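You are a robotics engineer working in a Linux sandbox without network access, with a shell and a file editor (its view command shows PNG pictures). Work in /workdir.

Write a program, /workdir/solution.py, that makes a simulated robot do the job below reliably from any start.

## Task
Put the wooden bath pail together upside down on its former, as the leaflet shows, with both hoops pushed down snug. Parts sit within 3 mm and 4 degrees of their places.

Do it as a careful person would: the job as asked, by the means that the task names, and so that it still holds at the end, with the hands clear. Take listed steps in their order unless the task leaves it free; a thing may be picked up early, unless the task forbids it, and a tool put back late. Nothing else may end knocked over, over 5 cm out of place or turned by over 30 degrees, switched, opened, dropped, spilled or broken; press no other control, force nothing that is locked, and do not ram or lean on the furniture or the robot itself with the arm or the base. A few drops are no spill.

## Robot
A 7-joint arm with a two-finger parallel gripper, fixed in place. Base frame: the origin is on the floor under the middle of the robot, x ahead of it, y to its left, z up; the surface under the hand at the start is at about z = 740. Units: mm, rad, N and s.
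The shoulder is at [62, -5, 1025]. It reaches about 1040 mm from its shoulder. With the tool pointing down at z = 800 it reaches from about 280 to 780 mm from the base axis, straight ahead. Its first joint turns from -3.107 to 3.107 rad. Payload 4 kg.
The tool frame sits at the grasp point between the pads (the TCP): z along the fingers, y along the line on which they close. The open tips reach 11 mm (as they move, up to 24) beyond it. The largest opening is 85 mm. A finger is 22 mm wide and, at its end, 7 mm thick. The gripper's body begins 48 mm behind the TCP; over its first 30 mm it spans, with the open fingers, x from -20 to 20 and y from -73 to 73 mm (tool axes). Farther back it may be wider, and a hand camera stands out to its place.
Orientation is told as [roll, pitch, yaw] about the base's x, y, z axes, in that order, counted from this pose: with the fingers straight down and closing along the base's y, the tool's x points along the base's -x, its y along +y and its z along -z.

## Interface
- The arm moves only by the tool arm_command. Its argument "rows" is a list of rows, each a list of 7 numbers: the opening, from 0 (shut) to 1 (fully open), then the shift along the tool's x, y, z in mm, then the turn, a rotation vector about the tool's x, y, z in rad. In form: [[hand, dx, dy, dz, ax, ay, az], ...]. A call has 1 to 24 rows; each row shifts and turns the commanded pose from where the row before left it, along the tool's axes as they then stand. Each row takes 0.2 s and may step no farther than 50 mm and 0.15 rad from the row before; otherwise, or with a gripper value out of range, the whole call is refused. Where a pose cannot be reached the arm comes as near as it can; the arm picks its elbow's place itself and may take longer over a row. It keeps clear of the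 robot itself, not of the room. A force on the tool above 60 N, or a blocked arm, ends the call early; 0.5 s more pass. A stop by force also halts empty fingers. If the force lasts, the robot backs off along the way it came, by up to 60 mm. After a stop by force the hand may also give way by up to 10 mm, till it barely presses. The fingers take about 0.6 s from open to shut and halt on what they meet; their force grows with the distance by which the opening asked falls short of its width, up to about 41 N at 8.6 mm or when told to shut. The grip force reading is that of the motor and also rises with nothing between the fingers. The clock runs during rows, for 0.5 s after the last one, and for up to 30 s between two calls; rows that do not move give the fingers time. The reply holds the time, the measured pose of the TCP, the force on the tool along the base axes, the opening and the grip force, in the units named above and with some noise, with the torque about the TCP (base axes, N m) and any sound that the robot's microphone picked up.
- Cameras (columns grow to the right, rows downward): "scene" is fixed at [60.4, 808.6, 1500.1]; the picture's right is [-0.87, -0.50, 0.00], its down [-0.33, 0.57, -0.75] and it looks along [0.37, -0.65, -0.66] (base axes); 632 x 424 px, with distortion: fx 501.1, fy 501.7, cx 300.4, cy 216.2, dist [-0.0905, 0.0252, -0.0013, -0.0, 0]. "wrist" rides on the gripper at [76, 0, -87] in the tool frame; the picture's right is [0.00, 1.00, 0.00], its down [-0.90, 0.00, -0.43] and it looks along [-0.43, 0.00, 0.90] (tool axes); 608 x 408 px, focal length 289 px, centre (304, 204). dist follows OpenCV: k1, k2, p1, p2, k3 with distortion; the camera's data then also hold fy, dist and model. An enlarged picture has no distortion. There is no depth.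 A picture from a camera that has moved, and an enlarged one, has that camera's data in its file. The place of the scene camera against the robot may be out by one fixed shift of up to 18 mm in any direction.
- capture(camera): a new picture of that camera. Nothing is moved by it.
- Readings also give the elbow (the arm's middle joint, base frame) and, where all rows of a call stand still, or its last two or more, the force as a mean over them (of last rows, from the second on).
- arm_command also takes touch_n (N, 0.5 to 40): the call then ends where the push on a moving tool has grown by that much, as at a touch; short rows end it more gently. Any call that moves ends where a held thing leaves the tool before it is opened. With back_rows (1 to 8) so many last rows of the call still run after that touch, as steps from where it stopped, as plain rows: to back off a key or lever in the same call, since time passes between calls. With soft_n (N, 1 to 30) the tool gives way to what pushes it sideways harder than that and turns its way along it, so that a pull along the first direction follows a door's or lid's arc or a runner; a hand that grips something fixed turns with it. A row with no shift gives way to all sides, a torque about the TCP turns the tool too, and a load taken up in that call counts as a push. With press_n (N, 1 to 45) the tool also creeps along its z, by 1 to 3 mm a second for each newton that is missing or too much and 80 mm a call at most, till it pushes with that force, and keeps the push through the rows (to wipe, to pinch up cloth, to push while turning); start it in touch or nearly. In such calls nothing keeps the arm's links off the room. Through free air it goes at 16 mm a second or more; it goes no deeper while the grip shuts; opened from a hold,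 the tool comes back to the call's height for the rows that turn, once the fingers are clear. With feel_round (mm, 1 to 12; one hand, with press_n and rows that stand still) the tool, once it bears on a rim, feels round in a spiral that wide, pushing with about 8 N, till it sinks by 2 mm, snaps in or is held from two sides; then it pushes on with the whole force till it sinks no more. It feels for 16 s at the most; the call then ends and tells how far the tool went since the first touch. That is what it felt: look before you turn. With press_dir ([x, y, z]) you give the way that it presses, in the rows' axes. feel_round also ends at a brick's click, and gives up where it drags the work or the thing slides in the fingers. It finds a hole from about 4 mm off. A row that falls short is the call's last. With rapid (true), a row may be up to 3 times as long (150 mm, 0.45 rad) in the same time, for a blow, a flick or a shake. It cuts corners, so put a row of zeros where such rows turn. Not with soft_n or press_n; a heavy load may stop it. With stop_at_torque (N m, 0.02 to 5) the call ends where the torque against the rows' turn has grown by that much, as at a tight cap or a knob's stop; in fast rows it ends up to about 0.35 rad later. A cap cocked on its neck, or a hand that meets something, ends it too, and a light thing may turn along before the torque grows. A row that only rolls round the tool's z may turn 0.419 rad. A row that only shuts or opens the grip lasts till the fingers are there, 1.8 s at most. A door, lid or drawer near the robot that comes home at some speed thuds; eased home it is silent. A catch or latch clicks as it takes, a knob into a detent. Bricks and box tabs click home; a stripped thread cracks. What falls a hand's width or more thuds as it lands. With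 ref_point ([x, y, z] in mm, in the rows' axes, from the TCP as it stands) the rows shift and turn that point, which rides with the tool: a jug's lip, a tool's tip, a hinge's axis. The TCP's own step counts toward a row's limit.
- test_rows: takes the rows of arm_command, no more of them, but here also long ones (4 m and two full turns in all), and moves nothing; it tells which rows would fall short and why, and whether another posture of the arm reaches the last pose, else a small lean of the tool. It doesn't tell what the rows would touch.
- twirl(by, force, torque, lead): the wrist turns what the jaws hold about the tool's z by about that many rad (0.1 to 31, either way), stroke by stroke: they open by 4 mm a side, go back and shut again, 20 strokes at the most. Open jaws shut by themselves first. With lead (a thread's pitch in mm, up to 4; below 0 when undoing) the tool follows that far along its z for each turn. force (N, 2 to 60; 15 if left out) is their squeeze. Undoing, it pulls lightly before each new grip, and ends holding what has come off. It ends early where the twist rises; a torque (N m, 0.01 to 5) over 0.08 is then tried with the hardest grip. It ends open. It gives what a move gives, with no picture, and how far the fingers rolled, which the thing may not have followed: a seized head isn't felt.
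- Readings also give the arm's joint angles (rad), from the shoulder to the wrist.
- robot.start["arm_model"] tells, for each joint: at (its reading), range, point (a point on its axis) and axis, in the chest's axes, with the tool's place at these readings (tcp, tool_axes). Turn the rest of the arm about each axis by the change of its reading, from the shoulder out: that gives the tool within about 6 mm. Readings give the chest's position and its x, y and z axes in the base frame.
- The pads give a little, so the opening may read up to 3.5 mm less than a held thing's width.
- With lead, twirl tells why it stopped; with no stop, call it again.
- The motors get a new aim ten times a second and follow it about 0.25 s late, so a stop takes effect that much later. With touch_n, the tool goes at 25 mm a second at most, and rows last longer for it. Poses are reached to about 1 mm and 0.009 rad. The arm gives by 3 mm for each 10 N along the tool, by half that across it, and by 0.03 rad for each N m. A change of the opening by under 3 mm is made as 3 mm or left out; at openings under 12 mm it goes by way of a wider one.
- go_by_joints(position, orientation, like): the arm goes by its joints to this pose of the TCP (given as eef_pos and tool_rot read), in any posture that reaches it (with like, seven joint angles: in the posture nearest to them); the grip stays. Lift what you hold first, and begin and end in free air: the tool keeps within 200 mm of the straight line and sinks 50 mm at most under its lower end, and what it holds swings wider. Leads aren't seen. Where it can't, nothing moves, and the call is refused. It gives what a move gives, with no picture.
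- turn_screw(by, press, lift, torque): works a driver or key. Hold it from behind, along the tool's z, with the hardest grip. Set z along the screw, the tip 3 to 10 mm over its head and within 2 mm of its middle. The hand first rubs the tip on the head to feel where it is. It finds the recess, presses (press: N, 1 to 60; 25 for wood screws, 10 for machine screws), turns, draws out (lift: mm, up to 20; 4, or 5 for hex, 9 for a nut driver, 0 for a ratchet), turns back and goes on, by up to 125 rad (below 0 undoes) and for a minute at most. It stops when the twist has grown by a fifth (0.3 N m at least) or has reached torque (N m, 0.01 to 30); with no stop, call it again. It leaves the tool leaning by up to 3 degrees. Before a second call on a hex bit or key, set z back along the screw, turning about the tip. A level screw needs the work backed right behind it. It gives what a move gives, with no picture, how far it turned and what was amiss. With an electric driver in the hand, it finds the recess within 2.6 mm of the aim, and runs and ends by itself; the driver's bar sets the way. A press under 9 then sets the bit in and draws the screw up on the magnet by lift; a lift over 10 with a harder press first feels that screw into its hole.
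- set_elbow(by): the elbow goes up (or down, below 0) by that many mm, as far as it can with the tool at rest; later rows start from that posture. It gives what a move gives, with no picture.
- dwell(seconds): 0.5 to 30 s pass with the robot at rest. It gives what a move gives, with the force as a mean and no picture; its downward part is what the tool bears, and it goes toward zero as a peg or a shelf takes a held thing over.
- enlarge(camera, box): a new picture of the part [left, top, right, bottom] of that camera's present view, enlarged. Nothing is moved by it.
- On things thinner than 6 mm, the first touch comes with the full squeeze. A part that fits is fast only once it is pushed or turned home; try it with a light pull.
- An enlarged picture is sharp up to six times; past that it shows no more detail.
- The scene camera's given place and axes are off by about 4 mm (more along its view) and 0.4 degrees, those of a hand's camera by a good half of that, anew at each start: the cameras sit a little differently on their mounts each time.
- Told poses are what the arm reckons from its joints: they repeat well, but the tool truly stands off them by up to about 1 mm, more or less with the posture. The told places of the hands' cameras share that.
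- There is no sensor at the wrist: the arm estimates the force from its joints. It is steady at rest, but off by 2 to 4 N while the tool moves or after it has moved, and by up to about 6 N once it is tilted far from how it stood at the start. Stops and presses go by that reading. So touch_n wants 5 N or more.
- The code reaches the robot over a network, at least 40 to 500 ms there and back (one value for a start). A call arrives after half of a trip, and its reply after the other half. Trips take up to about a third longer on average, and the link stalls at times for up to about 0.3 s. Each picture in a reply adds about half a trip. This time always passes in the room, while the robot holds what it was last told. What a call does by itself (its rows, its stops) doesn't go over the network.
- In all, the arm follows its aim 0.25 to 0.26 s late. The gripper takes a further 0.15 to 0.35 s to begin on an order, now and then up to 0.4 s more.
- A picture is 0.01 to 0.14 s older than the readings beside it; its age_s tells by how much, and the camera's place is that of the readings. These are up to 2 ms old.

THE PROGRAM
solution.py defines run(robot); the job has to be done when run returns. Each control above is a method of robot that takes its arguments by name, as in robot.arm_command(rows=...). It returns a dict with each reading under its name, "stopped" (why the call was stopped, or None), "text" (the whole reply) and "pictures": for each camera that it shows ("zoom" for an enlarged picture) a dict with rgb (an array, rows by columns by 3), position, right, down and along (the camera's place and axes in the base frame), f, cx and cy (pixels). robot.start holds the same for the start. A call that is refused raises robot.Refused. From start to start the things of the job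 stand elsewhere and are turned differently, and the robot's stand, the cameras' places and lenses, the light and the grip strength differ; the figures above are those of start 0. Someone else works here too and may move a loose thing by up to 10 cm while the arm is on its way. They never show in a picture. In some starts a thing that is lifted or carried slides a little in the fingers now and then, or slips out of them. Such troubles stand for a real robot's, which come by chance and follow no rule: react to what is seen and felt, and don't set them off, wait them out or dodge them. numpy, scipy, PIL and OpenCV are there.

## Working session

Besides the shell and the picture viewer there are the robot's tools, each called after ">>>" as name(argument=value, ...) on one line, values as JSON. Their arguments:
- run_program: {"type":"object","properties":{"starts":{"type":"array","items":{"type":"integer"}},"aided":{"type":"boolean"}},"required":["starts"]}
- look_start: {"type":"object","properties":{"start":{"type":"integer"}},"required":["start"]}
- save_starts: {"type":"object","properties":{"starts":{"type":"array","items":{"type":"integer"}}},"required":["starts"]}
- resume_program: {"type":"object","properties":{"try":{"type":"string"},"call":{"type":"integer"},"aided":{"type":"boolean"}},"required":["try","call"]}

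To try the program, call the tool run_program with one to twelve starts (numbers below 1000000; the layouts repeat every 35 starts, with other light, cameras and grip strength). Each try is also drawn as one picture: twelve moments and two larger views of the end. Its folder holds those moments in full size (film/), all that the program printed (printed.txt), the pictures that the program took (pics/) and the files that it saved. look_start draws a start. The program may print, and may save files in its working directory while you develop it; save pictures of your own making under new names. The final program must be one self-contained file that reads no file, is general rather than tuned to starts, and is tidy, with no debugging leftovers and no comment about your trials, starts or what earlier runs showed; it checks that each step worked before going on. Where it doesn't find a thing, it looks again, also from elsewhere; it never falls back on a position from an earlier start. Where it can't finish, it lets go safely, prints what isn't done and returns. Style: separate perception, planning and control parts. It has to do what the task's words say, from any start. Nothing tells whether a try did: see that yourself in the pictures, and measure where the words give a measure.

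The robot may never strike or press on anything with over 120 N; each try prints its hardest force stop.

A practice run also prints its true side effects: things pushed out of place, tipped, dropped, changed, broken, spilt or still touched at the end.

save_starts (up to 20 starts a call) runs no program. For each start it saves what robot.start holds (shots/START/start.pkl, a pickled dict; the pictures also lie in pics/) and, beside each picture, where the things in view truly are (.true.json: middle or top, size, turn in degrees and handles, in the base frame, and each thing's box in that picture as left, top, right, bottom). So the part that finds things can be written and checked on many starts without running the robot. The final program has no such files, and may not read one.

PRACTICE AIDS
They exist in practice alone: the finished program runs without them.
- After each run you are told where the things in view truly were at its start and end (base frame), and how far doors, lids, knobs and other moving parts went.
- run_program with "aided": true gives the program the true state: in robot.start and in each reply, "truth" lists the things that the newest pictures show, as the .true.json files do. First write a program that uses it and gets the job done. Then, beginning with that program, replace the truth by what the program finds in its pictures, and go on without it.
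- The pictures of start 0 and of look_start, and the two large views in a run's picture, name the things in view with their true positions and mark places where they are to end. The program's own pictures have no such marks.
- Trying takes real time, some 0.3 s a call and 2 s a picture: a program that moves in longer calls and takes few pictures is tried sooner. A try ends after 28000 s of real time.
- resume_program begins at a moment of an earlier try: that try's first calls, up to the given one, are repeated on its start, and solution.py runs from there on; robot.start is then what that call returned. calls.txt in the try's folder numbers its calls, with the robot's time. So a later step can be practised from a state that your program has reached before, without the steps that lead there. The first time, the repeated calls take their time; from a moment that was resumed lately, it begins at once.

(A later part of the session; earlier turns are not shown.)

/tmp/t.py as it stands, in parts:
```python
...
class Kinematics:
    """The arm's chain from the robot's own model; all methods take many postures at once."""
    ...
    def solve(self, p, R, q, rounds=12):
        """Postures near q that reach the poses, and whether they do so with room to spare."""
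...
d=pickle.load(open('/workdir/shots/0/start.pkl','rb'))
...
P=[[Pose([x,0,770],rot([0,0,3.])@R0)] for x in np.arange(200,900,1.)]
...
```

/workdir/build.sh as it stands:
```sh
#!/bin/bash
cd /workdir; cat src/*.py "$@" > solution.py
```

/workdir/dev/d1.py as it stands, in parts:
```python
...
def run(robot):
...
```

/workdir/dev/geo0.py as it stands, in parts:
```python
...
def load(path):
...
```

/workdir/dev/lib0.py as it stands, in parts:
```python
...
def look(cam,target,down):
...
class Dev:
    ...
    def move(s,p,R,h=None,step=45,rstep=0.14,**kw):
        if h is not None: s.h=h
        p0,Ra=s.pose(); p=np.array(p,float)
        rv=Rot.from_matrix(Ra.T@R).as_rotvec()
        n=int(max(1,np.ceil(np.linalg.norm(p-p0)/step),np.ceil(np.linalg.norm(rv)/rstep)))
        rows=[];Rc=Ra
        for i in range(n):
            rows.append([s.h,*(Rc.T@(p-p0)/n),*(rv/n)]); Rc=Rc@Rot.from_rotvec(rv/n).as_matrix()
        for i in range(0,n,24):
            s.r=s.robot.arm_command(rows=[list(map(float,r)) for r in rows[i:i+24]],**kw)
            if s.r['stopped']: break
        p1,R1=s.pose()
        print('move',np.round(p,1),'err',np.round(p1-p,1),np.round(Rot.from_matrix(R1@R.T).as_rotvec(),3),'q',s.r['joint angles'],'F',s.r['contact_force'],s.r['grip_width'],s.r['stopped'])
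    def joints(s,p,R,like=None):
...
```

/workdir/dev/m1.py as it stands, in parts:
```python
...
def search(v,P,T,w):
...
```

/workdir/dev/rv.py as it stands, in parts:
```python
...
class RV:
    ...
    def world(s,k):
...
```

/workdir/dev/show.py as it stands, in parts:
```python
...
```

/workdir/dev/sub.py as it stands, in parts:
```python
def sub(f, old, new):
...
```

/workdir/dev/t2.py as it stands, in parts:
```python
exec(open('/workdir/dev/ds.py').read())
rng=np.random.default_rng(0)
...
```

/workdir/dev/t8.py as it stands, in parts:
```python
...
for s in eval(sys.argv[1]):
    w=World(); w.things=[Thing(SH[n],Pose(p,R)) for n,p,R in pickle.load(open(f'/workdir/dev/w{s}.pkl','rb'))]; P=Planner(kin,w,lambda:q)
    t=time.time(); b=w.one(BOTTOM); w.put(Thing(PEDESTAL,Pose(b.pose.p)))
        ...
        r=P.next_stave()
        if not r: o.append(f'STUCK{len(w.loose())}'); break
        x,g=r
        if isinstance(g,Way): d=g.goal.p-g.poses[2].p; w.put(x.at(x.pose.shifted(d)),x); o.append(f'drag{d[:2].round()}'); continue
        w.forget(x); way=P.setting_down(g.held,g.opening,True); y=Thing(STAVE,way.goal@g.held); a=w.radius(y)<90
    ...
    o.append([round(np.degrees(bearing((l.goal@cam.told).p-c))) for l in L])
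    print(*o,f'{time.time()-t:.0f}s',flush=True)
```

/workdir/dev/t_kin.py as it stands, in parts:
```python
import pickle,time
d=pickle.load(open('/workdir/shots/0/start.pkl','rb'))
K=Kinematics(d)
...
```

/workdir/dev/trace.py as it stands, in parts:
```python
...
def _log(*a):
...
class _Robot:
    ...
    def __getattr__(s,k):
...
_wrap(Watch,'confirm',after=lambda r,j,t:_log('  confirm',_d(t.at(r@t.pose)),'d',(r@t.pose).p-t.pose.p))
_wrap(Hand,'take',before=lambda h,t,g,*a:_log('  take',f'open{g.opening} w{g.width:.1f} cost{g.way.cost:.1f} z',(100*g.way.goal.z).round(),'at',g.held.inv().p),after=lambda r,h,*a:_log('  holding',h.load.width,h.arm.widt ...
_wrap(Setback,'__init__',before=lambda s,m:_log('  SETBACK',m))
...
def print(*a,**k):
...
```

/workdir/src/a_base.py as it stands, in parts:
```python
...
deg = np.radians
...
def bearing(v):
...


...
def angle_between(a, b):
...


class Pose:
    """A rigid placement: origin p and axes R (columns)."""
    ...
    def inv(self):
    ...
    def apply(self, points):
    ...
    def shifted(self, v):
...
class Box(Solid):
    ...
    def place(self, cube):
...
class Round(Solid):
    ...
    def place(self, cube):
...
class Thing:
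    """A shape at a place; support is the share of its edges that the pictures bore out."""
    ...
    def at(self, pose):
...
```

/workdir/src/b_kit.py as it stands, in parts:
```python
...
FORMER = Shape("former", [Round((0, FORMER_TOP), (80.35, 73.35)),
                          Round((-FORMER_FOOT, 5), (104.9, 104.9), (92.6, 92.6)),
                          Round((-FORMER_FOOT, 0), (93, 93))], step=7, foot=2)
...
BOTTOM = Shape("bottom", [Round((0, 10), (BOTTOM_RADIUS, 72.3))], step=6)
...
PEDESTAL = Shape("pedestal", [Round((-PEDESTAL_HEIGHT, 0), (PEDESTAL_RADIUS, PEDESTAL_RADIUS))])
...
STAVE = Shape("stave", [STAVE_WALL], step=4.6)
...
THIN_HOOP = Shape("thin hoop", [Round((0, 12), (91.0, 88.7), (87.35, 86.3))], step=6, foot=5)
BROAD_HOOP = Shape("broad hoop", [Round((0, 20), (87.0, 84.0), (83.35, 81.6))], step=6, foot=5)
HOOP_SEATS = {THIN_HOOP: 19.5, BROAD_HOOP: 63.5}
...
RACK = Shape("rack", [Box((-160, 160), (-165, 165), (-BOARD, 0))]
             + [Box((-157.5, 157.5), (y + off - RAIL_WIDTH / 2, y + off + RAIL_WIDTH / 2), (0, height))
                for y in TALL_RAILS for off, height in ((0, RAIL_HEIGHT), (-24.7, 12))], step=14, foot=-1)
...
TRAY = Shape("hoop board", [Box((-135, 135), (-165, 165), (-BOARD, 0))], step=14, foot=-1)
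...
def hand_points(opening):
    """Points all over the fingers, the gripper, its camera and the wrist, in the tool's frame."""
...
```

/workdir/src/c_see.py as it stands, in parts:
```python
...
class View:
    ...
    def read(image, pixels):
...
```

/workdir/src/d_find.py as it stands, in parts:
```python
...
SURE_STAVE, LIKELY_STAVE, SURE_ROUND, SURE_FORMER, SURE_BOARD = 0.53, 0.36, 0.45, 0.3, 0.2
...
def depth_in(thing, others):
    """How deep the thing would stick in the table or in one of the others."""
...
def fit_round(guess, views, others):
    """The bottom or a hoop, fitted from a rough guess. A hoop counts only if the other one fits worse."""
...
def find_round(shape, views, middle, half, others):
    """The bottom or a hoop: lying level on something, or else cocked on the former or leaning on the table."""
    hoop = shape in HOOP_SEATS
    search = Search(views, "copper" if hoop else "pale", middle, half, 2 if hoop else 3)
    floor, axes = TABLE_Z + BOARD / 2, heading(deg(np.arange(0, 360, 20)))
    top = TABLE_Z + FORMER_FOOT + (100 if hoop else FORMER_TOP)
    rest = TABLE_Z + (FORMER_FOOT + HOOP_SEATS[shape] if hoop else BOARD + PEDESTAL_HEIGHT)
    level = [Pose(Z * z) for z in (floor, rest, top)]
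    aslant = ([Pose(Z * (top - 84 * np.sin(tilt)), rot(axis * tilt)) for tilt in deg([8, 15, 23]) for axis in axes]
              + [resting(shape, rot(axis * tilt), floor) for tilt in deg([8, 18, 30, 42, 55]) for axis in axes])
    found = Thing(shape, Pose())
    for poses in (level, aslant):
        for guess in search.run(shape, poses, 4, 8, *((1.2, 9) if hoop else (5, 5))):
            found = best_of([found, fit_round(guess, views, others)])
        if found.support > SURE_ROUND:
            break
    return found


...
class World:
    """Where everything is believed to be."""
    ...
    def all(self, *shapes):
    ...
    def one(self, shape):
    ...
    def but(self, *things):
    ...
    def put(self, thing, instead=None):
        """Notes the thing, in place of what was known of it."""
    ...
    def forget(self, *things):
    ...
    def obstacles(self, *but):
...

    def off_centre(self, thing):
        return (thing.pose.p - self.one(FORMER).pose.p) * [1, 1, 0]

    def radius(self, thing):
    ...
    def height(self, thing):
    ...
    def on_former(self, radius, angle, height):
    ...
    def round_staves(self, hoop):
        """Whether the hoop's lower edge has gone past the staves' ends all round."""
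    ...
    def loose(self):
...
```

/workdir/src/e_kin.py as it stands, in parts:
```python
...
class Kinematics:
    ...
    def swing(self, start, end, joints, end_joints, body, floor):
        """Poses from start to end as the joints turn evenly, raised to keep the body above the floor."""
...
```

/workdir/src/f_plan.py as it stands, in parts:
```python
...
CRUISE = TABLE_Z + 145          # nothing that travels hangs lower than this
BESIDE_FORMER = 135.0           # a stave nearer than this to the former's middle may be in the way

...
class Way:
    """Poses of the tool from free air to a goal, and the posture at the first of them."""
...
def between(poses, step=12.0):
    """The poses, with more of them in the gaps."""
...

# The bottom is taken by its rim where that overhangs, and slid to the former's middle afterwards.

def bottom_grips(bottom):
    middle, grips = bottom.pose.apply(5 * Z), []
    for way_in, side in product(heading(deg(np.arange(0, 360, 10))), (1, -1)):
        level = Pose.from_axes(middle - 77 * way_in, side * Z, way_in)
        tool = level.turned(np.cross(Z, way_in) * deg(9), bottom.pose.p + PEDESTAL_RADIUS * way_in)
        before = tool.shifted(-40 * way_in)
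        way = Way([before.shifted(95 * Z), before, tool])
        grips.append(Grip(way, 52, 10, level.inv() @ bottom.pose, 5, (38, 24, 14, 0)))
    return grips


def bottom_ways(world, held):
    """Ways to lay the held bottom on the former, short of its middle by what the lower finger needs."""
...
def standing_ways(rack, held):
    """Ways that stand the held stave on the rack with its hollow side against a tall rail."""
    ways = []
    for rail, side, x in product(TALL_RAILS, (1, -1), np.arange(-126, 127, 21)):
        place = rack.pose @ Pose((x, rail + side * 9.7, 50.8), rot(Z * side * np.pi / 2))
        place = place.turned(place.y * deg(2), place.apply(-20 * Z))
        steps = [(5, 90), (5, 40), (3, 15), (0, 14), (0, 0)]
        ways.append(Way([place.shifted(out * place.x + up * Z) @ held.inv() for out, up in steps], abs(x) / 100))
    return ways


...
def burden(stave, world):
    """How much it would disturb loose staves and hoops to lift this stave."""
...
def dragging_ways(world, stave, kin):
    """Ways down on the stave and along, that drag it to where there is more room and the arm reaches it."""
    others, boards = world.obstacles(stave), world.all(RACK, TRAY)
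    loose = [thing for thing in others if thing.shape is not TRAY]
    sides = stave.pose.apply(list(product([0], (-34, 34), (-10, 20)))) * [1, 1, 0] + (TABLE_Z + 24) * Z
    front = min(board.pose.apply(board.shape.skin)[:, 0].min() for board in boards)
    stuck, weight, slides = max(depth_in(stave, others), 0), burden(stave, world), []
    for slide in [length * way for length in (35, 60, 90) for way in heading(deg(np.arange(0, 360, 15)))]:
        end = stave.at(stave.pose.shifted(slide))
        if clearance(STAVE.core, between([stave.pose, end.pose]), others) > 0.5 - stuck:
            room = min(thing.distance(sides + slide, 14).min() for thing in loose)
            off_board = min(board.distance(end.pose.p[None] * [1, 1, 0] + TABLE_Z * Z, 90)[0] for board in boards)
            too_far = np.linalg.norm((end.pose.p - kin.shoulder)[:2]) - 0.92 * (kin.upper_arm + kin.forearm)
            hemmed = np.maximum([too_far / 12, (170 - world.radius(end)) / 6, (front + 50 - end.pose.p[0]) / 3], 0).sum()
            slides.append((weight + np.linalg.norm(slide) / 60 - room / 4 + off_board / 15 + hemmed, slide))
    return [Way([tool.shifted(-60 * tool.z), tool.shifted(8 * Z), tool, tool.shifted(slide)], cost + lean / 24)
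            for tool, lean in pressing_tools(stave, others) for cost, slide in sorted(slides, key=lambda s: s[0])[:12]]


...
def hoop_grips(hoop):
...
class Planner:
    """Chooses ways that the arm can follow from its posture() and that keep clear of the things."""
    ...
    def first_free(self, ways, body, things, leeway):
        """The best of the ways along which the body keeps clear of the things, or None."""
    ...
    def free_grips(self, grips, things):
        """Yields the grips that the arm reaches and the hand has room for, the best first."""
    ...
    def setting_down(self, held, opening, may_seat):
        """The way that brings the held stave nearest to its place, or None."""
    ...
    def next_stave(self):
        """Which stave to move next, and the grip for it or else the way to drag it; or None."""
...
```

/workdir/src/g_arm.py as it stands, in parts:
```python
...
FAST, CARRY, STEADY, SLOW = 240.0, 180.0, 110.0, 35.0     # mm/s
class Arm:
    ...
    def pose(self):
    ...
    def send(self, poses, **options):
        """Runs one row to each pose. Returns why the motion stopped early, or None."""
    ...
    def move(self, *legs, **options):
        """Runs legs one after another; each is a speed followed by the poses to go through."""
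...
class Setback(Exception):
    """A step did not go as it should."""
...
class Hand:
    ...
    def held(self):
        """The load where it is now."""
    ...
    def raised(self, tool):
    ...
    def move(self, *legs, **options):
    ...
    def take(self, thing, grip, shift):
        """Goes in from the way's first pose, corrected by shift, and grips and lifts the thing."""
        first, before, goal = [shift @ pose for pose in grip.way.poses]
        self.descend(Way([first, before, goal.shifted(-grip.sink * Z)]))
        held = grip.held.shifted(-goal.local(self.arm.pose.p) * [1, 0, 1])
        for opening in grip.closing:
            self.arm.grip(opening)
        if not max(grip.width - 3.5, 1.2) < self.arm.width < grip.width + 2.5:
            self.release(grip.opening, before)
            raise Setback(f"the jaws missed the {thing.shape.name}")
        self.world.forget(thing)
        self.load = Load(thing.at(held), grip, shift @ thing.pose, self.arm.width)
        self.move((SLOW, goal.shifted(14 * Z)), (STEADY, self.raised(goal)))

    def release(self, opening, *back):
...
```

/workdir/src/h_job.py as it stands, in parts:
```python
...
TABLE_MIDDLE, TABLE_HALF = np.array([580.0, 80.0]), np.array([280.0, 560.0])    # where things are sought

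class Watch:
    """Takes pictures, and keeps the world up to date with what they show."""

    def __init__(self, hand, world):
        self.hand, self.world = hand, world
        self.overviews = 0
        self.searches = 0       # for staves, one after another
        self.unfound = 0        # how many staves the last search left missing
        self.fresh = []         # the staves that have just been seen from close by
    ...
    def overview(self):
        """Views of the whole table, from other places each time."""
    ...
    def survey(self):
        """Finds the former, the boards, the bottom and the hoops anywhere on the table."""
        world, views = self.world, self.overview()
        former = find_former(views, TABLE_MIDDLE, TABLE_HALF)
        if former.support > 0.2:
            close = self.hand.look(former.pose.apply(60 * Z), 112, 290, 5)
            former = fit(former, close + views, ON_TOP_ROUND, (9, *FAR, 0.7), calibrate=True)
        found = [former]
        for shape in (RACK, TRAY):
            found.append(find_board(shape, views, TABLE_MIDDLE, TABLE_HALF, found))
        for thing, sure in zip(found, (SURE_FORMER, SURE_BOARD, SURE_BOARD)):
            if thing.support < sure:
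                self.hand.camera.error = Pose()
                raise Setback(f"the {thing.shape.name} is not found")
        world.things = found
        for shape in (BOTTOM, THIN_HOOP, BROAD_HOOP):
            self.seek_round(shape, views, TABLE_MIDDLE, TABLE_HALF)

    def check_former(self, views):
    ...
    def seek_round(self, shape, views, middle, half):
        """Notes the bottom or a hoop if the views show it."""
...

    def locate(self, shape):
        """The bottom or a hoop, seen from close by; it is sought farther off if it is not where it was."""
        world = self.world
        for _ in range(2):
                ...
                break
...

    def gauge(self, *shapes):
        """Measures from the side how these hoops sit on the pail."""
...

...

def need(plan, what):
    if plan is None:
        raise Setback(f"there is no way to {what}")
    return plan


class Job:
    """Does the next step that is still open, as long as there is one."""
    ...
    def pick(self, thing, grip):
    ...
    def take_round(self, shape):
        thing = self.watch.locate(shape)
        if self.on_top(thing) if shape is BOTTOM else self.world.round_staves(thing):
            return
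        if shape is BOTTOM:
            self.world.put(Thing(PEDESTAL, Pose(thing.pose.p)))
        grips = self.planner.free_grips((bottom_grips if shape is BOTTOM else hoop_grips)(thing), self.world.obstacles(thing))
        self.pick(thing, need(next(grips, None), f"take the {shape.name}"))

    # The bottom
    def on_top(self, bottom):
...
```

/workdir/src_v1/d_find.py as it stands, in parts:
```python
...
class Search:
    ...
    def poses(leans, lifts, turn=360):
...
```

```bash
cd /workdir && cat > /tmp/e1.py <<'EOF'
exec(open('/workdir/dev/sub.py').read())
sub('d_find.py','''    def off_centre(self, thing):''','''    def front(self):
        """The x at which the boards begin; the table's edge is just short of it."""
        return min(board.pose.apply(board.shape.skin)[:, 0].min() for board in self.all(RACK, TRAY))

    def off_centre(self, thing):''')
sub('f_plan.py','''    front = min(board.pose.apply(board.shape.skin)[:, 0].min() for board in boards)
    stuck, weight, slides = max(depth_in(stave, others), 0), burden(stave, world), []''','''    front, stuck, weight, slides = world.front(), max(depth_in(stave, others), 0), burden(stave, world), []''')
sub('f_plan.py','''BESIDE_FORMER = 135.0 ''','''WELL_INSIDE = 150.0             # a load is lifted high only so far in from the boards' front
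BESIDE_FORMER = 135.0 ''')
sub('f_plan.py','''# The bottom is taken by its rim''','''def lifting_ways(world, tool, held):
    """Ways, to be gone backwards, that take the load in from the table's edge while it is still low."""
    inward = max(world.front() + WELL_INSIDE - tool.apply(held.p)[0], 0)
    return [Way([tool.shifted(lift * Z + inward * (X + aside * Y)), tool.shifted(lift * Z)], lift / 5 + abs(aside))
            for lift, aside in product((14, 25, 39, 55, 80, 110), (0, -0.4, 0.4, -0.8))]


# The bottom is taken by its rim''')
sub('f_plan.py','''        ways.append(Way([place.shifted(out * place.x + up * Z) @ held.inv() for out, up in steps], abs(x) / 100))''',
'''        ways.append(Way([place.shifted(out * place.x + up * Z) @ held.inv() for out, up in steps],
                        abs(x) / 100 - rail / 60))''')
sub('g_arm.py','''        self.move((SLOW, goal.shifted(14 * Z)), (STEADY, self.raised(goal)))
''','''        self.lift(goal)

    def lift(self, tool):
        """Lifts the load off from this pose, takes it in from the table's edge if there is room, and rises."""
        clear = tool.shifted(14 * Z)
        way = self.planner.first_free(lifting_ways(self.world, tool, self.load.thing.pose), self.body, self.world.obstacles(), 6)
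        inside, low = way.poses if way else (clear, clear)
        self.move((SLOW, clear), (STEADY, low), (STEADY, low), (STEADY, inside), (STEADY, self.raised(inside)))
''')
sub('d_find.py','''    for poses in (level, aslant):
        for guess in search.run(shape, poses, 4, 8, *((1.2, 9) if hoop else (5, 5))):''','''    for poses, apart in ((level, 30), (level, 8), (aslant, 8), (aslant, 30)):
        for guess in search.run(shape, poses, 4, apart, *((1.2, 9) if hoop else (5, 5))):''')
EOF
python /tmp/e1.py; cat dev/resume.py; cat dev/d1.py | head -40; sed -n 1,250p src/a_base.py
```

```text
# ---- hot start from an earlier try (dev only)
import glob as _gl
_SH={x.name:x for x in (FORMER,RACK,TRAY,THIN_HOOP,BROAD_HOOP,BOTTOM,STAVE,PEDESTAL)}
def _hot(robot,candidates):
    now=robot.start
    for name,pic,t in candidates:
        if abs(now['t']-t)<1.5: break
    st=_pk.load(open(f"/workdir/shots/{int(name.split('start')[1])%35}/start.pkl",'rb'))
    r=_Robot(robot); r.start=st; j=Job(r); _J[0]=j; a=j.arm; a.reading=now; a.aim=a.pose; a.opening=float(min(a.width,85))
    e=_pk.load(open(f'/workdir/runs/{name}/views.pkl','rb'))[pic]
    j.hand.camera.told=Pose(*e['cam'][:2]); j.hand.camera.error=Pose(*e['cam'][2:])
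    import json; j.hand.camera.focal=json.load(open(f'/workdir/runs/{name}/pics/000_wrist.json')).get('f',289.4)
    j.world.things=[Thing(_SH[n],Pose(p,R),0.7) for n,p,R in e['world']]; j.calibrated=True
    return j
def _truth(tag):
    T=_TR[0]; f=[x for x in T if 'former' in x['name']]
    print(tag,[(x['name'][:5],x['centre'][2],x['tilt'],x['foot_top_z']) for x in T if 'copper' in x['name'] and x['centre'][2]>765],
          'r',np.mean([np.hypot(*(np.array(x['centre'])-f[0]['centre'])[:2]) for x in T if 'pail stave' in x['name']]).round(2) if f else None)

import pickle
def run(robot):
    a=Arm(robot); cam=Camera(robot.start['pictures']['wrist'],a.pose); a.opening=85.; out=[]; T={}
    def note(r):
        for t in r.get('truth') or []: T[(t['name'],tuple(np.round(np.array(t['centre'])/8)))]=t
    def C(n): return np.array([t for t in T.values() if n in t['name']][0]['centre'],float)
    note(robot.start); worst=[0,0,0]
    def look(tag,target,radius,height,dist,count,**kw):
        pts=np.vstack([target+radius*heading(np.arange(12)*np.pi/6)+Z*h for h in height])
        for tool,q in plan_looks(a.kin,cam,a.joints,np.array(target,float),dist,count,**kw):
            st=a.move((FAST,*a.kin.swing(a.aim,tool,a.joints,q,hand_points(85),880)[1:]))
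            g=a.aim.gap(a.pose); dq=np.abs(a.joints-q).max()
            worst[:]=np.maximum(worst,[*g,dq])
            if st: print(tag,st,tool.p.round(),q.round(2),a.joints,a.reading['text'][:200])
            box=cam.box_around(pts,a.pose)
            r=robot.enlarge(camera='wrist',box=box) if box[2]-box[0]<560 else robot.capture(camera='wrist'); note(r)
            p=dict(r['pictures'].get('zoom') or r['pictures']['wrist']); p['rgb']=cv2.imencode('.png',p['rgb'])[1]
            out.append(dict(tag=tag,pic=p,p=a.pose.p,R=a.pose.R,w=a.width,t=a.reading['t'],q=a.joints,plan=q))
    spots=[[560,320,750],[560,-170,750]]
    if a.pose.p[1]<80: spots.reverse()
    for s in spots: look('over',np.array(s,float),330,[0],480,2,steep=deg(16))
    F=C('former'); look('former',F+Z*30,112,[-55,20],290,4)
    look('disc',C('bottom'),90,[0],290,2); look('broad',C('broad'),105,[0],290,2)
    S=np.array([t['centre'] for t in T.values() if 'stave' in t['name']],float); mid=(S.max(0)+S.min(0))/2; mid[2]=800
    look('rack',mid,np.linalg.norm((S-mid)[:,:2],axis=1).max()+60,[-50,46],400,4,steep=deg(22))
    look('thin',C('thin'),105,[0],290,2)
    L=[]
    for t in list(T.values()):
        if 'stave' in t['name'] and t['tilt']>10 and all(np.linalg.norm(np.array(t['centre'])-l)>70 for l in L): L.append(np.array(t['centre'],float))
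    for l in L: look('loose',l,90,[0,20],290,3)
    print('t',a.reading['t'],len(out),np.round(worst,3))
    pickle.dump(dict(views=out,truth=list(T.values()),told=(cam.told.p,cam.told.R)),open('d1.pkl','wb'))
"""Puts the wooden bath pail together upside down on its former.

The order is the leaflet's: the bottom goes on the former, ten staves go round it one beside
the other, then the thin hoop and the broad hoop are laid over them and pushed down.
Staves that lie about are first stood up in the rack. Units are mm, rad, N and s.
"""
from contextlib import suppress
from dataclasses import dataclass
from functools import cached_property, lru_cache
from itertools import combinations, islice, product

import cv2
import numpy as np
from scipy.ndimage import gaussian_filter1d
from scipy.spatial.transform import Rotation

# =============================================================================================
# Geometry
# =============================================================================================

X, Y, Z = np.eye(3)
deg = np.radians


def unit(v):
    v = np.asarray(v, float)
    return v / np.maximum(np.linalg.norm(v, axis=-1, keepdims=True), 1e-12)


def rot(vector):
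    return Rotation.from_rotvec(vector).as_matrix()


def rotvec(matrix):
    return Rotation.from_matrix(matrix).as_rotvec()


def heading(angle):
    """Level unit vectors at these angles from the base's x."""
    angle = np.asarray(angle, float)
    return np.stack([np.cos(angle), np.sin(angle), np.zeros_like(angle)], -1)


def bearing(v):
    return np.arctan2(v[..., 1], v[..., 0])


def wrap(angle):
    return (angle + np.pi) % (2 * np.pi) - np.pi


def angle_between(a, b):
    return np.arccos(np.clip(np.sum(unit(a) * unit(b), -1), -1, 1))


class Pose:
    """A rigid placement: origin p and axes R (columns)."""

    def __init__(self, p=(0, 0, 0), R=None):
        self.p = np.array(p, float)
        self.R = np.eye(3) if R is None else np.array(R, float)

    @staticmethod
    def from_axes(p, y, z):
        """The pose with this z axis, and its y axis as near to y as can be."""
        z = unit(z)
        x = unit(np.cross(y, z))
        return Pose(p, np.column_stack([x, np.cross(z, x), z]))

    def __matmul__(self, other):
        return Pose(self.R @ other.p + self.p, self.R @ other.R)

    def inv(self):
        return Pose(-self.R.T @ self.p, self.R.T)

    def apply(self, points):
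        return np.asarray(points, float) @ self.R.T + self.p

    def local(self, points):
        return (np.asarray(points, float) - self.p) @ self.R

    def shifted(self, v):
        return Pose(self.p + v, self.R)

    def turned(self, vector, about=None):
        about = self.p if about is None else np.asarray(about, float)
        turn = rot(vector)
        return Pose(about + turn @ (self.p - about), turn @ self.R)

    def towards(self, other, share):
        turn = rotvec(other.R @ self.R.T)
        return Pose(self.p + share * (other.p - self.p), rot(share * turn) @ self.R)

    def gap(self, other):
        """Distance and angle to the other pose."""
        return np.linalg.norm(other.p - self.p), np.linalg.norm(rotvec(other.R @ self.R.T))

    x = property(lambda self: self.R[:, 0])
    y = property(lambda self: self.R[:, 1])
    z = property(lambda self: self.R[:, 2])


def signed_distance(*gaps):
    """The distance from a body, given how far outside it a point lies in directions at right angles."""
    gaps = np.stack(gaps)
    return np.sqrt((np.maximum(gaps, 0) ** 2).sum(0)) + np.minimum(gaps.max(0), 0)


class Solid:
    """A body into which place() maps the unit cube; faces lists the (axis, side) that bound it."""

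    def sample(self, fixed, step, ends, least=4):
        """Cube coordinates about a step apart, with those of the fixed (axis, side) pairs held."""
        ticks = []
        for length in self.lengths:
            count = max(int(np.ceil(length / step)), 1 if ends else least)
            ticks.append(np.linspace(0, 1, count + 1) if ends else (np.arange(count) + 0.5) / count)
        for axis, side in fixed:
            ticks[axis] = [float(side)]
        return np.stack(np.meshgrid(*ticks), -1).reshape(-1, 3)

    def skin(self, step):
        return np.vstack([self.place(self.sample([face], step, True)) for face in self.faces])

    def edges(self, step, least):
        """For points on the edges: the place, the tangent and the normals of the two faces."""
        found = []
        for one, other in combinations(self.faces, 2):
            if one[0] != other[0]:
                cube = self.sample([one, other], step, False, least)
                points = self.place(cube)
                ways = [unit(self.place(cube + 1e-4 * e) - points) for e in np.eye(3)]
                normals = [(2 * side - 1) * unit(np.cross(ways[axis - 2], ways[axis - 1]))
                           for axis, side in (one, other)]
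                found.append(np.stack([points, ways[3 - one[0] - other[0]], *normals], 1))
        return np.vstack(found)

    @cached_property
    def bounds(self):
        points = self.skin(max(self.lengths) / 40)
        return points.min(0), points.max(0)

    def crossed(self, starts, ways):
        """Which of these rays go through the body."""
        walls = (np.array(self.bounds)[:, None] - starts) / np.where(np.abs(ways) < 1e-9, 1e-9, ways)
        enter, leave = np.maximum(walls.min(0).max(1), 1.5), walls.max(0).min(1)
        hit = leave > enter
        if hit.any():
            along = np.linspace(enter[hit], leave[hit], 22)[1:-1, :, None]
            hit[hit] = (self.distance(starts[hit] + along * ways[hit]) < -0.1).any(0)
        return hit


class Box(Solid):
    faces = list(product(range(3), (0, 1)))

    def __init__(self, x, y, z):
        self.low, self.high = np.sort(np.array([x, y, z], float)).T
        self.lengths = self.high - self.low

    def place(self, cube):
        return self.low + cube * self.lengths

    def distance(self, points):
        return signed_distance(*np.moveaxis(np.maximum(self.low - points, points - self.high), -1, 0))


class Round(Solid):
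    """A cone, a conical ring or a sector of one; radii are given at its lower and upper end."""

    def __init__(self, z, outer, inner=(0, 0), half_angle=np.pi, axis_x=0.0):
        self.z, self.outer, self.inner = z, outer, inner
        self.half_angle, self.axis = half_angle, axis_x * X
        self.lengths = outer[0] - inner[0], 2 * half_angle * outer[0], z[1] - z[0]
        self.faces = [(0, 1), (2, 0), (2, 1)]
        if any(inner):
            self.faces.append((0, 0))
        if half_angle < np.pi:
            self.faces += [(1, 0), (1, 1)]

    def radii(self, share):
        return [low + share * (high - low) for low, high in (self.inner, self.outer)]

    def place(self, cube):
        across, around, up = cube.T
        inner, outer = self.radii(up)
        radius, z = inner + across * (outer - inner), self.z[0] + up * self.lengths[2]
        return self.axis + radius[:, None] * heading((2 * around - 1) * self.half_angle) + z[:, None] * Z

    def distance(self, points):
        x, y, z = np.moveaxis(points - self.axis, -1, 0)
        inner, outer = self.radii(np.clip((z - self.z[0]) / self.lengths[2], 0, 1))
        radius = np.hypot(x, y)
        gaps = [np.maximum(inner - radius, radius - outer) if any(self.inner) else radius - outer,
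                np.maximum(self.z[0] - z, z - self.z[1])]
        if self.half_angle < np.pi:
            gaps.append(np.abs(y) * np.cos(self.half_angle) - x * np.sin(self.half_angle))
        return signed_distance(*gaps)


class Shape:
    """The solids that make up a kind of thing. Edges lower than foot are not looked for; the others
    are looked for at points a step apart, and at no fewer than least."""

    def __init__(self, name, solids, step=5.0, foot=-np.inf, least=4):
        self.name, self.solids, self.step, self.foot, self.least = name, solids, step, foot, least

    @cached_property
    def edges(self):
        edges = np.vstack([solid.edges(self.step, self.least) for solid in self.solids])
        return edges[edges[:, 0, 2] > self.foot]

    @cached_property
    def skin(self):
        return np.vstack([solid.skin(self.step) for solid in self.solids])

    @cached_property
    def core(self):
        return np.vstack([solid.place(solid.sample([(0, 0.5)], self.step, False)) for solid in self.solids])

    @cached_property
    def bounds(self):
        corners = np.vstack([solid.bounds for solid in self.solids])
        return corners.min(0), corners.max(0)


@dataclass(eq=False)
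class Thing:
    """A shape at a place; support is the share of its edges that the pictures bore out."""
    shape: Shape
    pose: Pose
    support: float = 0.0

    def at(self, pose):
        return Thing(self.shape, pose, self.support)

    def distance(self, points, limit=25.0):
        """Signed distances of the points, cut off at the limit."""
        local = self.pose.local(points)
        result = np.full(local.shape[:-1], limit)
        low, high = self.shape.bounds
        near = ((local > low - limit) & (local < high + limit)).all(-1)
        if near.any():
            result[near] = np.min([solid.distance(local[near]) for solid in self.shape.solids], 0)
        return np.minimum(result, limit)

    def hides(self, points, eye):
        starts = self.pose.local(points)
        ways = unit(self.pose.local(eye) - starts)
        return np.any([solid.crossed(starts, ways) for solid in self.shape.solids], 0)
```

```bash
cd /workdir && cat > dev/t14.py <<'EOF'
exec(open('/workdir/dev/ds.py').read())
st=pickle.load(open('/workdir/shots/0/start.pkl','rb')); kin=Kinematics(st); q=np.array(st['joint angles'])
SH={x.name:x for x in (FORMER,RACK,TRAY,THIN_HOOP,BROAD_HOOP,BOTTOM,STAVE)}
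def carry(w,P,g,shape,way):
    body=np.vstack([hand_points(round(g.width)),g.held.apply(shape.skin)]); t=time.time()
    L=P.first_free(lifting_ways(w,g.way.goal,g.held),body,w.obstacles(),6); t=time.time()-t
    start=L.poses[0] if L else g.way.goal
    up,over=kin.raised(start,body,CRUISE),kin.raised(way.poses[0],body,CRUISE)
    ends,_=kin.solve(np.array([up.p,over.p]),np.array([up.R,over.R]),np.array([g.way.joints,way.joints]))
    sw=kin.swing(up,over,*ends,body[::6],CRUISE); c=np.array([p.apply(g.held.p) for p in sw]); f=w.front()
    low=max(p.apply(g.held.apply(shape.skin))[:,2].min() for p in sw)
    return f"L{'-' if not L else round(L.goal.p[2]-g.way.goal.p[2])}:{c[0,0]-f:.0f}/{c[:,0].min()-f:.0f}/{c[-1,0]-f:.0f}^{low-740:.0f}"
for s in eval(sys.argv[1]):
    w=World(); w.things=[Thing(SH[n],Pose(p,R)) for n,p,R in pickle.load(open(f'/workdir/dev/w{s}.pkl','rb'))]; P=Planner(kin,w,lambda:q)
    t=time.time(); b=w.one(BOTTOM); w.put(Thing(PEDESTAL,Pose(b.pose.p)))
    g=next(P.free_grips(bottom_grips(b),w.obstacles(b)),None); w.forget(b)
    o=[s,'B',carry(w,P,g,BOTTOM,P.first_free(bottom_ways(w,g.held),hand_points(22),w.obstacles(),0.3))]
    w.put(Thing(BOTTOM,w.on_former(0,0,80)))
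    for k in range(24):
        if not w.loose(): break
        r=P.next_stave()
        if not r: o.append(f'STUCK{len(w.loose())}'); break
        x,g=r
        if isinstance(g,Way): d=g.goal.p-g.poses[2].p; w.put(x.at(x.pose.shifted(d)),x); o.append(f'drag{d[:2].round()}'); continue
        w.forget(x); way=P.setting_down(g.held,g.opening,True); y=Thing(STAVE,way.goal@g.held); a=w.radius(y)<90
        o.append(('s' if a else 'E')+carry(w,P,g,STAVE,way))
        y=w.put(y.at(y.pose.shifted(-Z*(w.height(y)-50 if a else 0.8))))
    print(*o,f'{time.time()-t:.0f}s',flush=True)
EOF
python dev/t14.py "[3,5,9,15,18,20,27,33]"
```

```text
3 B L25:150/-203/161^204 sL39:150/150/161^146 sL39:150/150/213^146 sL39:150/150/245^146 sL39:150/150/245^146 sL39:150/150/213^149 sL39:143/143/161^154 sL39:150/110/110^156 sL39:101/78/78^162 EL14:154/113/113^146 sL39:150/78/78^152 drag[-16. -58.] EL39:154/113/113^152 sL39:150/110/110^155 3s
5 B L55:150/-333/161^205 sL39:150/150/175^146 sL39:150/150/227^146 sL39:150/150/259^146 sL39:150/150/259^146 sL39:150/150/227^147 sL39:150/150/175^150 sL39:147/124/124^160 EL14:192/82/82^145 sL39:150/92/92^157 EL14:162/82/82^157 sL39:150/92/92^150 EL39:153/153/211^145 EL14:211/112/112^150 sL39:150/124/124^152 5s
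9 B L14:150/135/135^204 sL39:150/143/143^146 sL39:150/150/195^146 sL39:150/150/227^146 sL39:150/150/227^146 sL39:150/150/195^148 sL39:150/143/143^154 sL39:150/92/92^158 EL14:162/121/121^164 sL39:150/60/60^150 EL14:189/90/90^152 sL39:150/60/60^153 EL14:183/80/121^145 sL39:150/92/92^148 3s
15 B L14:150/-182/196^205 sL39:150/150/200^146 sL39:150/150/252^146 sL39:150/150/284^146 sL39:146/146/284^146 sL39:136/136/252^146 sL39:132/132/200^147 sL39:104/104/149^150 sL39:117/117/117^156 sL39:74/74/117^152 EL39:136/136/209^147 EL14:209/123/123^152 sL39:135/135/149^150 3s
18 B L14:150/-214/69^204 sL39:150/84/84^148 sL39:150/135/135^147 sL39:150/150/167^146 sL39:150/150/167^148 sL39:150/135/135^150 sL39:148/84/84^160 sL39:146/32/32^165 sL39:118/0/0^168 sL39:141/0/0^168 EL14:179/179/233^149 EL14:240/113/113^163 sL39:150/32/32^161 3s
20 B L14:150/-197/141^205 sL39:150/150/156^146 sL39:150/150/207^146 sL39:150/150/239^146 sL39:140/140/239^146 sL39:142/142/207^148 sL39:112/112/156^151 sL39:109/104/104^154 EL-:-23/-80/119^145 sL39:150/72/72^150 EL14:149/89/89^156 sL39:149/72/72^157 EL25:155/95/119^145 sL39:150/104/104^150 4s
27 B L14:150/150/178^205 sL39:150/150/186^146 sL39:150/150/237^146 sL39:150/150/267^146 sL39:150/150/269^146 sL39:150/150/237^146 sL39:150/150/186^146 sL39:136/134/134^150 sL39:135/102/102^152 sL39:108/102/102^151 EL14:182/182/185^148 EL14:185/87/87^150 sL39:137/134/134^149 4s
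33 B L14:150/-184/142^205 sL39:150/150/156^146 sL39:150/150/208^146 sL39:150/150/240^146 sL39:150/150/240^146 sL39:150/150/208^146 sL39:150/150/156^152 sL39:150/105/105^161 EL14:194/194/276^146 EL14:188/93/116^145 sL39:150/73/73^153 EL14:276/113/113^148 sL39:150/73/73^160 EL25:250/144/144^145 sL39:150/105/105^156 7s
```

```bash
cd /workdir && python - <<'EOF'
s=open('dev/t14.py').read()
s=s.replace("w.forget(b)\n","w.forget(b); q=g.way.joints\n").replace("        w.forget(x); way=","        q=g.way.joints; w.forget(x); way=").replace("        o.append(('s' if a","        q=way.joints; o.append(('s' if a").replace("    t=time.time(); b=w","    q=np.array(st['joint angles']); t=time.time(); b=w")
open('dev/t14.py','w').write(s)
EOF
python dev/t14.py "[3,5,9,10,15,18,19,20,21,25,26,27,29,33]" | sed -E 's/ sL39:[0-9]+\/[0-9]+\/[0-9]+\^[0-9]+/ s/g'
```

```text
3 B L25:150/142/142^204 s s s s s s s s EL14:154/113/113^146 s drag[-16. -58.] EL39:154/113/113^160 s 3s
5 B L55:150/-333/161^205 s s s s s s s EL14:192/82/82^145 s EL14:162/82/82^146 s EL39:153/153/211^145 EL14:211/113/113^160 s 7s
9 B L14:150/132/132^204 s s s s s s s EL14:162/121/121^164 s EL14:189/90/90^152 s EL14:183/80/121^145 s 3s
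10 B L14:150/150/167^205 s s s s s s s s EL14:179/179/248^152 EL14:248/88/88^151 s EL14:219/183/183^150 EL14:183/123/123^152 s 6s
15 B L14:150/-182/196^205 s s s s s s s s s EL39:136/136/209^147 EL14:209/123/123^152 s 3s
18 B L14:150/76/76^204 s s s s s s s s s EL14:179/179/233^149 EL14:240/113/113^163 s 3s
19 B L14:150/-185/187^205 s s s s s s s s s drag[  0. -90.] EL39:161/123/123^155 s 3s
20 B L14:150/148/148^205 s s s s s s s EL-:-23/-68/120^145 s EL14:149/89/89^156 s EL25:155/98/120^145 s 4s
21 B L55:150/-193/189^206 s s s s s s s s EL14:186/96/138^145 s EL55:150/150/237^153 EL14:237/107/107^150 s 5s
25 B L39:150/-213/180^206 s s s s s s s s s EL14:163/163/261^146 EL14:261/131/131^170 s 5s
26 B L14:150/150/172^204 s s s s s EL14:223/215/216^146 EL14:216/119/119^145 s EL80:150/150/272^145 EL14:270/59/59^153 s sL-:85/85/106^155 sL55:116/106/106^151 s 6s
27 B L14:150/150/178^205 s s s s s s s s s EL14:182/182/185^148 EL14:185/87/87^147 s 5s
29 B L14:150/150/185^205 s s s s s s EL14:246/194/194^149 EL14:194/94/94^149 s EL39:162/162/194^152 EL14:194/125/125^154 s EL14:160/160/194^145 EL14:194/125/125^151 s STUCK1 15s
33 B L14:150/145/145^205 s s s s s s s EL14:194/194/276^146 EL14:188/107/113^145 s EL14:276/116/116^145 s EL25:250/144/144^145 s 7s
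```

```bash
cd /workdir && cat > dev/t15.py <<'EOF'
exec(open('/workdir/dev/t14.py').read().split("for s in eval")[0])
for s in eval(sys.argv[1]):
    w=World(); w.things=[Thing(SH[n],Pose(p,R)) for n,p,R in pickle.load(open(f'/workdir/dev/w{s}.pkl','rb'))]; P=Planner(kin,w,lambda:q)
    q=np.array(st['joint angles']); b=w.one(BOTTOM); w.put(Thing(PEDESTAL,Pose(b.pose.p)))
    G=list(P.free_grips(bottom_grips(b),w.obstacles(b))); w.forget(b); print(s,b.pose.p.round(),w.one(FORMER).pose.p.round(),round(w.front()),len(G))
    for g in G[:int(sys.argv[2])]:
        q=g.way.joints; way=P.first_free(bottom_ways(w,g.held),hand_points(22),w.obstacles(),0.3)
        print('  ',round(np.degrees(bearing(g.way.goal.z))),round(g.way.goal.y[2]),f'{g.way.cost:.1f}',q.round(1),way and (round(np.degrees(bearing(way.goal.z))),round(way.cost,1),way.joints.round(1).tolist(),carry(w,P,g,BOTTOM,way)))
EOF
python dev/t15.py "[5,15,21]" 12 | sed -E 's/np.float64//g; s/ +/ /g'
```

```text
5 [ 486. -218. 786.] [566. -4. 758.] 391 9
 -70 -1 0.4 [0.6 1. 0. 2.2 1.4 1.4 1.5] (50, (0.4), [-0.9, 1.1, 0.0, 2.0, -1.3, 1.6, 1.5], 'L55:150/-333/161^205')
 50 -1 0.4 [-1.3 1.1 0. 1.4 -1. 1.8 1.1] (50, (0.2), [-0.9, 1.1, 0.0, 2.0, -1.3, 1.6, 1.5], 'L14:150/150/161^204')
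 40 -1 0.5 [-1.4 1. 0. 1.7 -1.1 1.6 1.2] (50, (0.2), [-0.9, 1.1, 0.0, 2.0, -1.3, 1.6, 1.5], 'L14:150/150/161^204')
 30 -1 0.5 [-1.4 1. 0. 1.9 -1.2 1.5 1.3] (50, (0.2), [-0.9, 1.1, 0.0, 2.0, -1.3, 1.6, 1.5], 'L14:150/150/161^204')
 30 1 0.6 [-1.4 1. 0. 1.9 -1.2 1.5 -1.8] (50, (0.2), [-0.9, 1.1, 0.0, 2.0, -1.3, 1.6, -1.6], 'L14:150/150/161^204')
 20 -1 0.6 [-1.5 1. 0. 2.1 -1.3 1.4 1.5] (50, (0.2), [-0.9, 1.1, 0.0, 2.0, -1.3, 1.6, 1.5], 'L14:150/150/161^204')
 40 1 0.6 [-1.4 1. 0. 1.7 -1.1 1.6 -2. ] (50, (0.2), [-0.9, 1.1, 0.0, 2.0, -1.3, 1.6, -1.6], 'L14:150/150/161^204')
 50 1 0.6 [-1.3 1.1 0. 1.4 -1. 1.8 -2.1] (50, (0.2), [-0.9, 1.1, 0.0, 2.0, -1.3, 1.6, -1.6], 'L14:150/150/161^204')
 20 1 0.7 [-1.5 1. 0. 2.1 -1.3 1.4 -1.6] (50, (0.2), [-0.9, 1.1, 0.0, 2.0, -1.3, 1.6, -1.6], 'L14:150/150/161^204')
15 [ 576. -177. 787.] [668. 59. 758.] 467 13
 -70 -1 0.3 [0.5 1. 0. 1.9 1.4 1.5 1.8] (80, (0.4), [-0.6, 1.4, 0.0, 1.0, -1.3, 1.9, 0.8], 'L14:150/-182/196^205')
 60 -1 0.4 [-1.1 1.2 0. 1.1 -1.1 1.8 0.9] (80, (0.1), [-0.6, 1.4, 0.0, 1.0, -1.3, 1.9, 0.8], 'L14:150/150/196^205')
 50 -1 0.4 [-1.1 1.1 0. 1.4 -1.1 1.7 1. ] (80, (0.2), [-0.6, 1.4, 0.0, 1.0, -1.3, 1.9, 0.8], 'L14:150/150/196^205')
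 40 -1 0.4 [-1.2 1. 0. 1.7 -1.2 1.5 1.2] (80, (0.2), [-0.6, 1.4, 0.0, 1.0, -1.3, 1.9, 0.8], 'L14:150/150/196^205')
 -60 -1 0.6 [0.6 1. 0. 2.1 1.5 1.4 1.6] (80, (0.4), [-0.6, 1.4, 0.0, 1.0, -1.3, 1.9, 0.8], 'L14:150/-215/196^205')
 30 -1 0.6 [-1.2 1. 0. 2. -1.4 1.5 1.4] (70, (0.2), [-0.6, 1.2, 0.0, 1.3, -1.4, 1.7, 1.0], 'L14:150/150/193^205')
 40 1 0.6 [-1.2 1. 0. 1.7 -1.2 1.5 -2. ] (80, (0.2), [-0.6, 1.4, 0.0, 1.0, -1.3, 1.9, -2.3], 'L14:150/150/196^205')
 50 1 0.6 [-1.1 1.1 0. 1.4 -1.1 1.7 -2.1] (80, (0.2), [-0.6, 1.4, 0.0, 1.0, -1.3, 1.9, -2.3], 'L14:150/150/196^205')
 60 1 0.7 [-1.1 1.2 0. 1.1 -1.1 1.8 -2.3] (80, (0.1), [-0.6, 1.4, 0.0, 1.0, -1.3, 1.9, -2.3], 'L14:150/150/196^205')
 30 1 0.8 [-1.2 1. 0. 2. -1.4 1.5 -1.8] (70, (0.2), [-0.6, 1.2, 0.0, 1.3, -1.4, 1.7, -2.1], 'L14:150/150/193^205')
 20 -1 0.8 [-1.2 1. 0. 2.2 -1.6 1.4 1.6] (70, (0.3), [-0.6, 1.2, 0.0, 1.3, -1.4, 1.7, 1.0], 'L14:150/150/193^213')
 -60 1 0.9 [ 0.6 1. 0. 2.1 1.5 1.4 -1.5] (80, (0.4), [-0.6, 1.4, 0.0, 1.0, -1.3, 1.9, -2.3], 'L14:150/-224/196^205')
21 [ 508. -278. 786.] [623. -39. 758.] 427 13
 -80 -1 0.4 [0.3 1. 0. 2. 1.4 1.4 1.7] (70, (0.4), [-0.8, 1.3, 0.0, 1.2, -1.2, 1.8, 0.9], 'L55:150/-193/189^206')
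 50 -1 0.4 [-1.3 1.2 0. 1.1 -1. 1.9 0.9] (60, (0.1), [-0.8, 1.2, 0.0, 1.5, -1.3, 1.7, 1.1], 'L14:150/150/185^205')
 40 -1 0.5 [-1.3 1.1 0. 1.4 -1.1 1.7 1. ] (60, (0.1), [-0.8, 1.2, 0.0, 1.5, -1.3, 1.7, 1.1], 'L14:150/150/185^205')
 30 -1 0.5 [-1.4 1. 0. 1.7 -1.2 1.6 1.2] (70, (0.2), [-0.8, 1.3, 0.0, 1.2, -1.2, 1.8, 1.0], 'L14:150/150/189^205')
 20 -1 0.6 [-1.4 1. 0. 1.9 -1.3 1.5 1.3] (70, (0.2), [-0.8, 1.3, 0.0, 1.2, -1.2, 1.8, 1.0], 'L14:150/150/189^206')
 -70 -1 0.6 [0.4 1. 0. 2.2 1.6 1.4 1.5] (70, (0.4), [-0.8, 1.3, 0.0, 1.2, -1.2, 1.8, 1.0], 'L14:150/-243/189^206')
 30 1 0.6 [-1.4 1. 0. 1.7 -1.2 1.6 -2. ] (70, (0.2), [-0.8, 1.3, 0.0, 1.2, -1.2, 1.8, -2.2], 'L14:150/150/189^205')
 40 1 0.6 [-1.3 1.1 0. 1.4 -1.1 1.7 -2.1] (60, (0.1), [-0.8, 1.2, 0.0, 1.5, -1.3, 1.7, -2.0], 'L14:150/150/185^205')
 50 1 0.7 [-1.3 1.2 0. 1.1 -1. 1.9 -2.3] (60, (0.1), [-0.8, 1.2, 0.0, 1.5, -1.3, 1.7, -2.0], 'L14:150/150/185^205')
 20 1 0.7 [-1.4 1. 0. 1.9 -1.3 1.5 -1.8] (70, (0.2), [-0.8, 1.3, 0.0, 1.2, -1.2, 1.8, -2.2], 'L14:150/150/189^206')
 10 -1 0.8 [-1.5 1. 0. 2.2 -1.5 1.4 1.5] (60, (0.2), [-0.8, 1.2, 0.0, 1.5, -1.3, 1.7, 1.1], 'L14:150/150/185^206')
 10 1 0.9 [-1.5 1. 0. 2.2 -1.5 1.4 -1.6] (60, (0.2), [-0.8, 1.2, 0.0, 1.5, -1.3, 1.7, -2.0], 'L14:150/150/185^206')
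```

```bash
cd /workdir && cat > /tmp/e2.py <<'EOF'
exec(open('/workdir/dev/sub.py').read())
sub('f_plan.py','''def bottom_grips(bottom):
    middle''','''def bottom_grips(world, bottom):
    """Grips from the side; it is best if the fingers point to the former, as the hand need not turn then."""
    middle''')
sub('f_plan.py','''        way = Way([before.shifted(95 * Z), before, tool])
''','''        way = Way([before.shifted(95 * Z), before, tool], angle_between(way_in, -world.off_centre(bottom)) / 2)
''')
sub('h_job.py','''        thing = self.watch.locate(shape)
        if self.on_top(thing) if shape is BOTTOM else self.world.round_staves(thing):
            return
        if shape is BOTTOM:
            self.world.put(Thing(PEDESTAL, Pose(thing.pose.p)))
        grips = self.planner.free_grips((bottom_grips if shape is BOTTOM else hoop_grips)(thing), self.world.obstacles(thing))
        self.pick(thing, need(next(grips, None), f"take the {shape.name}"))
''','''        world, thing = self.world, self.watch.locate(shape)
        if self.on_top(thing) if shape is BOTTOM else world.round_staves(thing):
            return
        if shape is BOTTOM:
            world.put(Thing(PEDESTAL, Pose(thing.pose.p)))
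        grips = bottom_grips(world, thing) if shape is BOTTOM else hoop_grips(thing)
        self.pick(thing, need(next(self.planner.free_grips(grips, world.obstacles(thing)), None), f"take the {shape.name}"))
''')
between('h_job.py','    def locate(self, shape):','    def gauge(','''    def inspect(self, shape):
        """The bottom or a hoop, seen from close by where it was believed to be or near there; or None."""
        world = self.world
        for _ in range(2):
            thing = world.one(shape)
            if thing:
                views = self.hand.look(thing.pose.p + 10 * Z, 115, 290, 3)
                seen = fit_round(thing, views, world.but(thing))
                if seen.support > SURE_ROUND:
                    return world.put(seen)
                self.seek_round(shape, views, thing.pose.p[:2], 110)
        world.forget(world.one(shape))
        return None

    def areas(self):
        """Yields views of the whole table, then of its parts from closer by, each with that part's middle and half size."""
        yield self.overview(), TABLE_MIDDLE, TABLE_HALF
        for thing in self.world.all(FORMER, RACK, TRAY):
            yield self.hand.look(thing.pose.p, 230, 400, 3, deg(24)), thing.pose.p[:2], 200

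    def locate(self, shape):
        """The bottom or a hoop, seen from close by; it is sought farther off if it is not where it was."""
        areas = self.areas()
        while not (thing := self.inspect(shape)):
            self.seek_round(shape, *need(next(areas, None), f"find the {shape.name}"))
        return thing

''')
sub('h_job.py','''        for shape in (BOTTOM, THIN_HOOP, BROAD_HOOP):
            self.seek_round(shape, views, TABLE_MIDDLE, TABLE_HALF)
''','''        rounds = {shape: self.seek_round(shape, views, TABLE_MIDDLE, TABLE_HALF) for shape in (BOTTOM, *HOOP_SEATS)}
        for shape, thing in rounds.items():
            if thing is None or thing.support < SURE_ROUND:
                self.locate(shape)
''')
sub('h_job.py','''def need(plan, what):
    if plan is None:
        raise Setback(f"there is no way to {what}")
    return plan


''','')
sub('h_job.py','''class Watch:''','''def need(plan, what):
    if plan is None:
        raise Setback(f"there is no way to {what}")
    return plan


class Watch:''')
EOF
python /tmp/e2.py; python --version; cat > dev/drops.py <<'EOF'

# ---- development only: let go of loads on purpose, to practise the recoveries
_CH={STAVE:0.28,THIN_HOOP:0.45,BROAD_HOOP:0.45,BOTTOM:0.0}; _SALT=1
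_D=dict(load=None,rows=None,rng=None)
def _cmd(s,rows,**kw):
    h=_J[0].hand; send=_Robot.__getattr__(s,'arm_command')
    if _D['rng'] is None: _D['rng']=np.random.default_rng([_SALT,int(abs(s.start['pictures']['wrist']['rgb'][::7,::7].sum()))])
    if h.load is not _D['load']:
        _D['load']=h.load; _D['rows']=int(_D['rng'].uniform(2,30)) if h.load and _D['rng'].random()<_CH[h.load.thing.shape] else None
    if _D['rows'] is None or not h.load or kw: return send(rows=rows,**kw)
    k=_D['rows']
    if k>=len(rows): _D['rows']-=len(rows); return send(rows=rows)
    o=min((h.load.width+(40 if h.load.thing.shape is BOTTOM else 9))/85,1)
    r=rows[:k]+[[o,*x[1:]] for x in (rows[k:k+3]+[[0]*7]*3)[:3]]
    if len(r)>24: send(rows=r[:20]); r=r[20:]
    r=dict(send(rows=r)); r['stopped']='the held thing left the tool'; _log('  DROP',h.load.thing.shape.name,r['eef_pos'],round(h.world.front())); _D['rows']=None
    return r
_Robot.arm_command=_cmd
EOF
sed -i 's/bottom_grips(b)/bottom_grips(w,b)/' dev/t8.py dev/t14.py dev/t15.py; python dev/t14.py "[5,15,19,21,25,3,18]" | cut -c1-40; grep -h "put thin hoop\|put broad hoop\|put bottom" runs/024_*/trace.txt | awk '$1<60' | grep -o " put [a-z]*\| s0\.[0-9]*" | tr -d '\n' | sed 's/ put//g'; ./build.sh dev/trace.py dev/drops.py && python -c "import solution"
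```

```text
Python 3.13.15
5 B L14:150/150/161^204 sL39:150/150/175
15 B L14:150/150/196^205 sL39:150/150/20
19 B L14:150/150/187^205 sL39:150/150/19
21 B L14:150/150/185^205 sL39:150/150/19
25 B L14:150/150/176^203 sL39:150/150/18
3 B L14:150/150/154^205 sL39:150/150/161
18 B L14:150/76/76^204 sL39:150/84/84^14
 bottom s0.68 thin s0.56 broad s0.50 bottom s0.86 thin s0.80 broad s0.64 bottom s0.82 thin s0.58 broad s0.66 bottom s0.77 thin s0.52 broad s0.59 bottom s0.67 thin s0.35 broad s0.45 bottom s0.84 thin s0.46 broad s0.62 bottom s0.67 thin s0.46 broad s0.57 bottom s0.67 thin s0.48 broad s0.47 bottom s0.84 thin s0.54 broad s0.47 bottom s0.75 thin s0.54 broad s0.51
```

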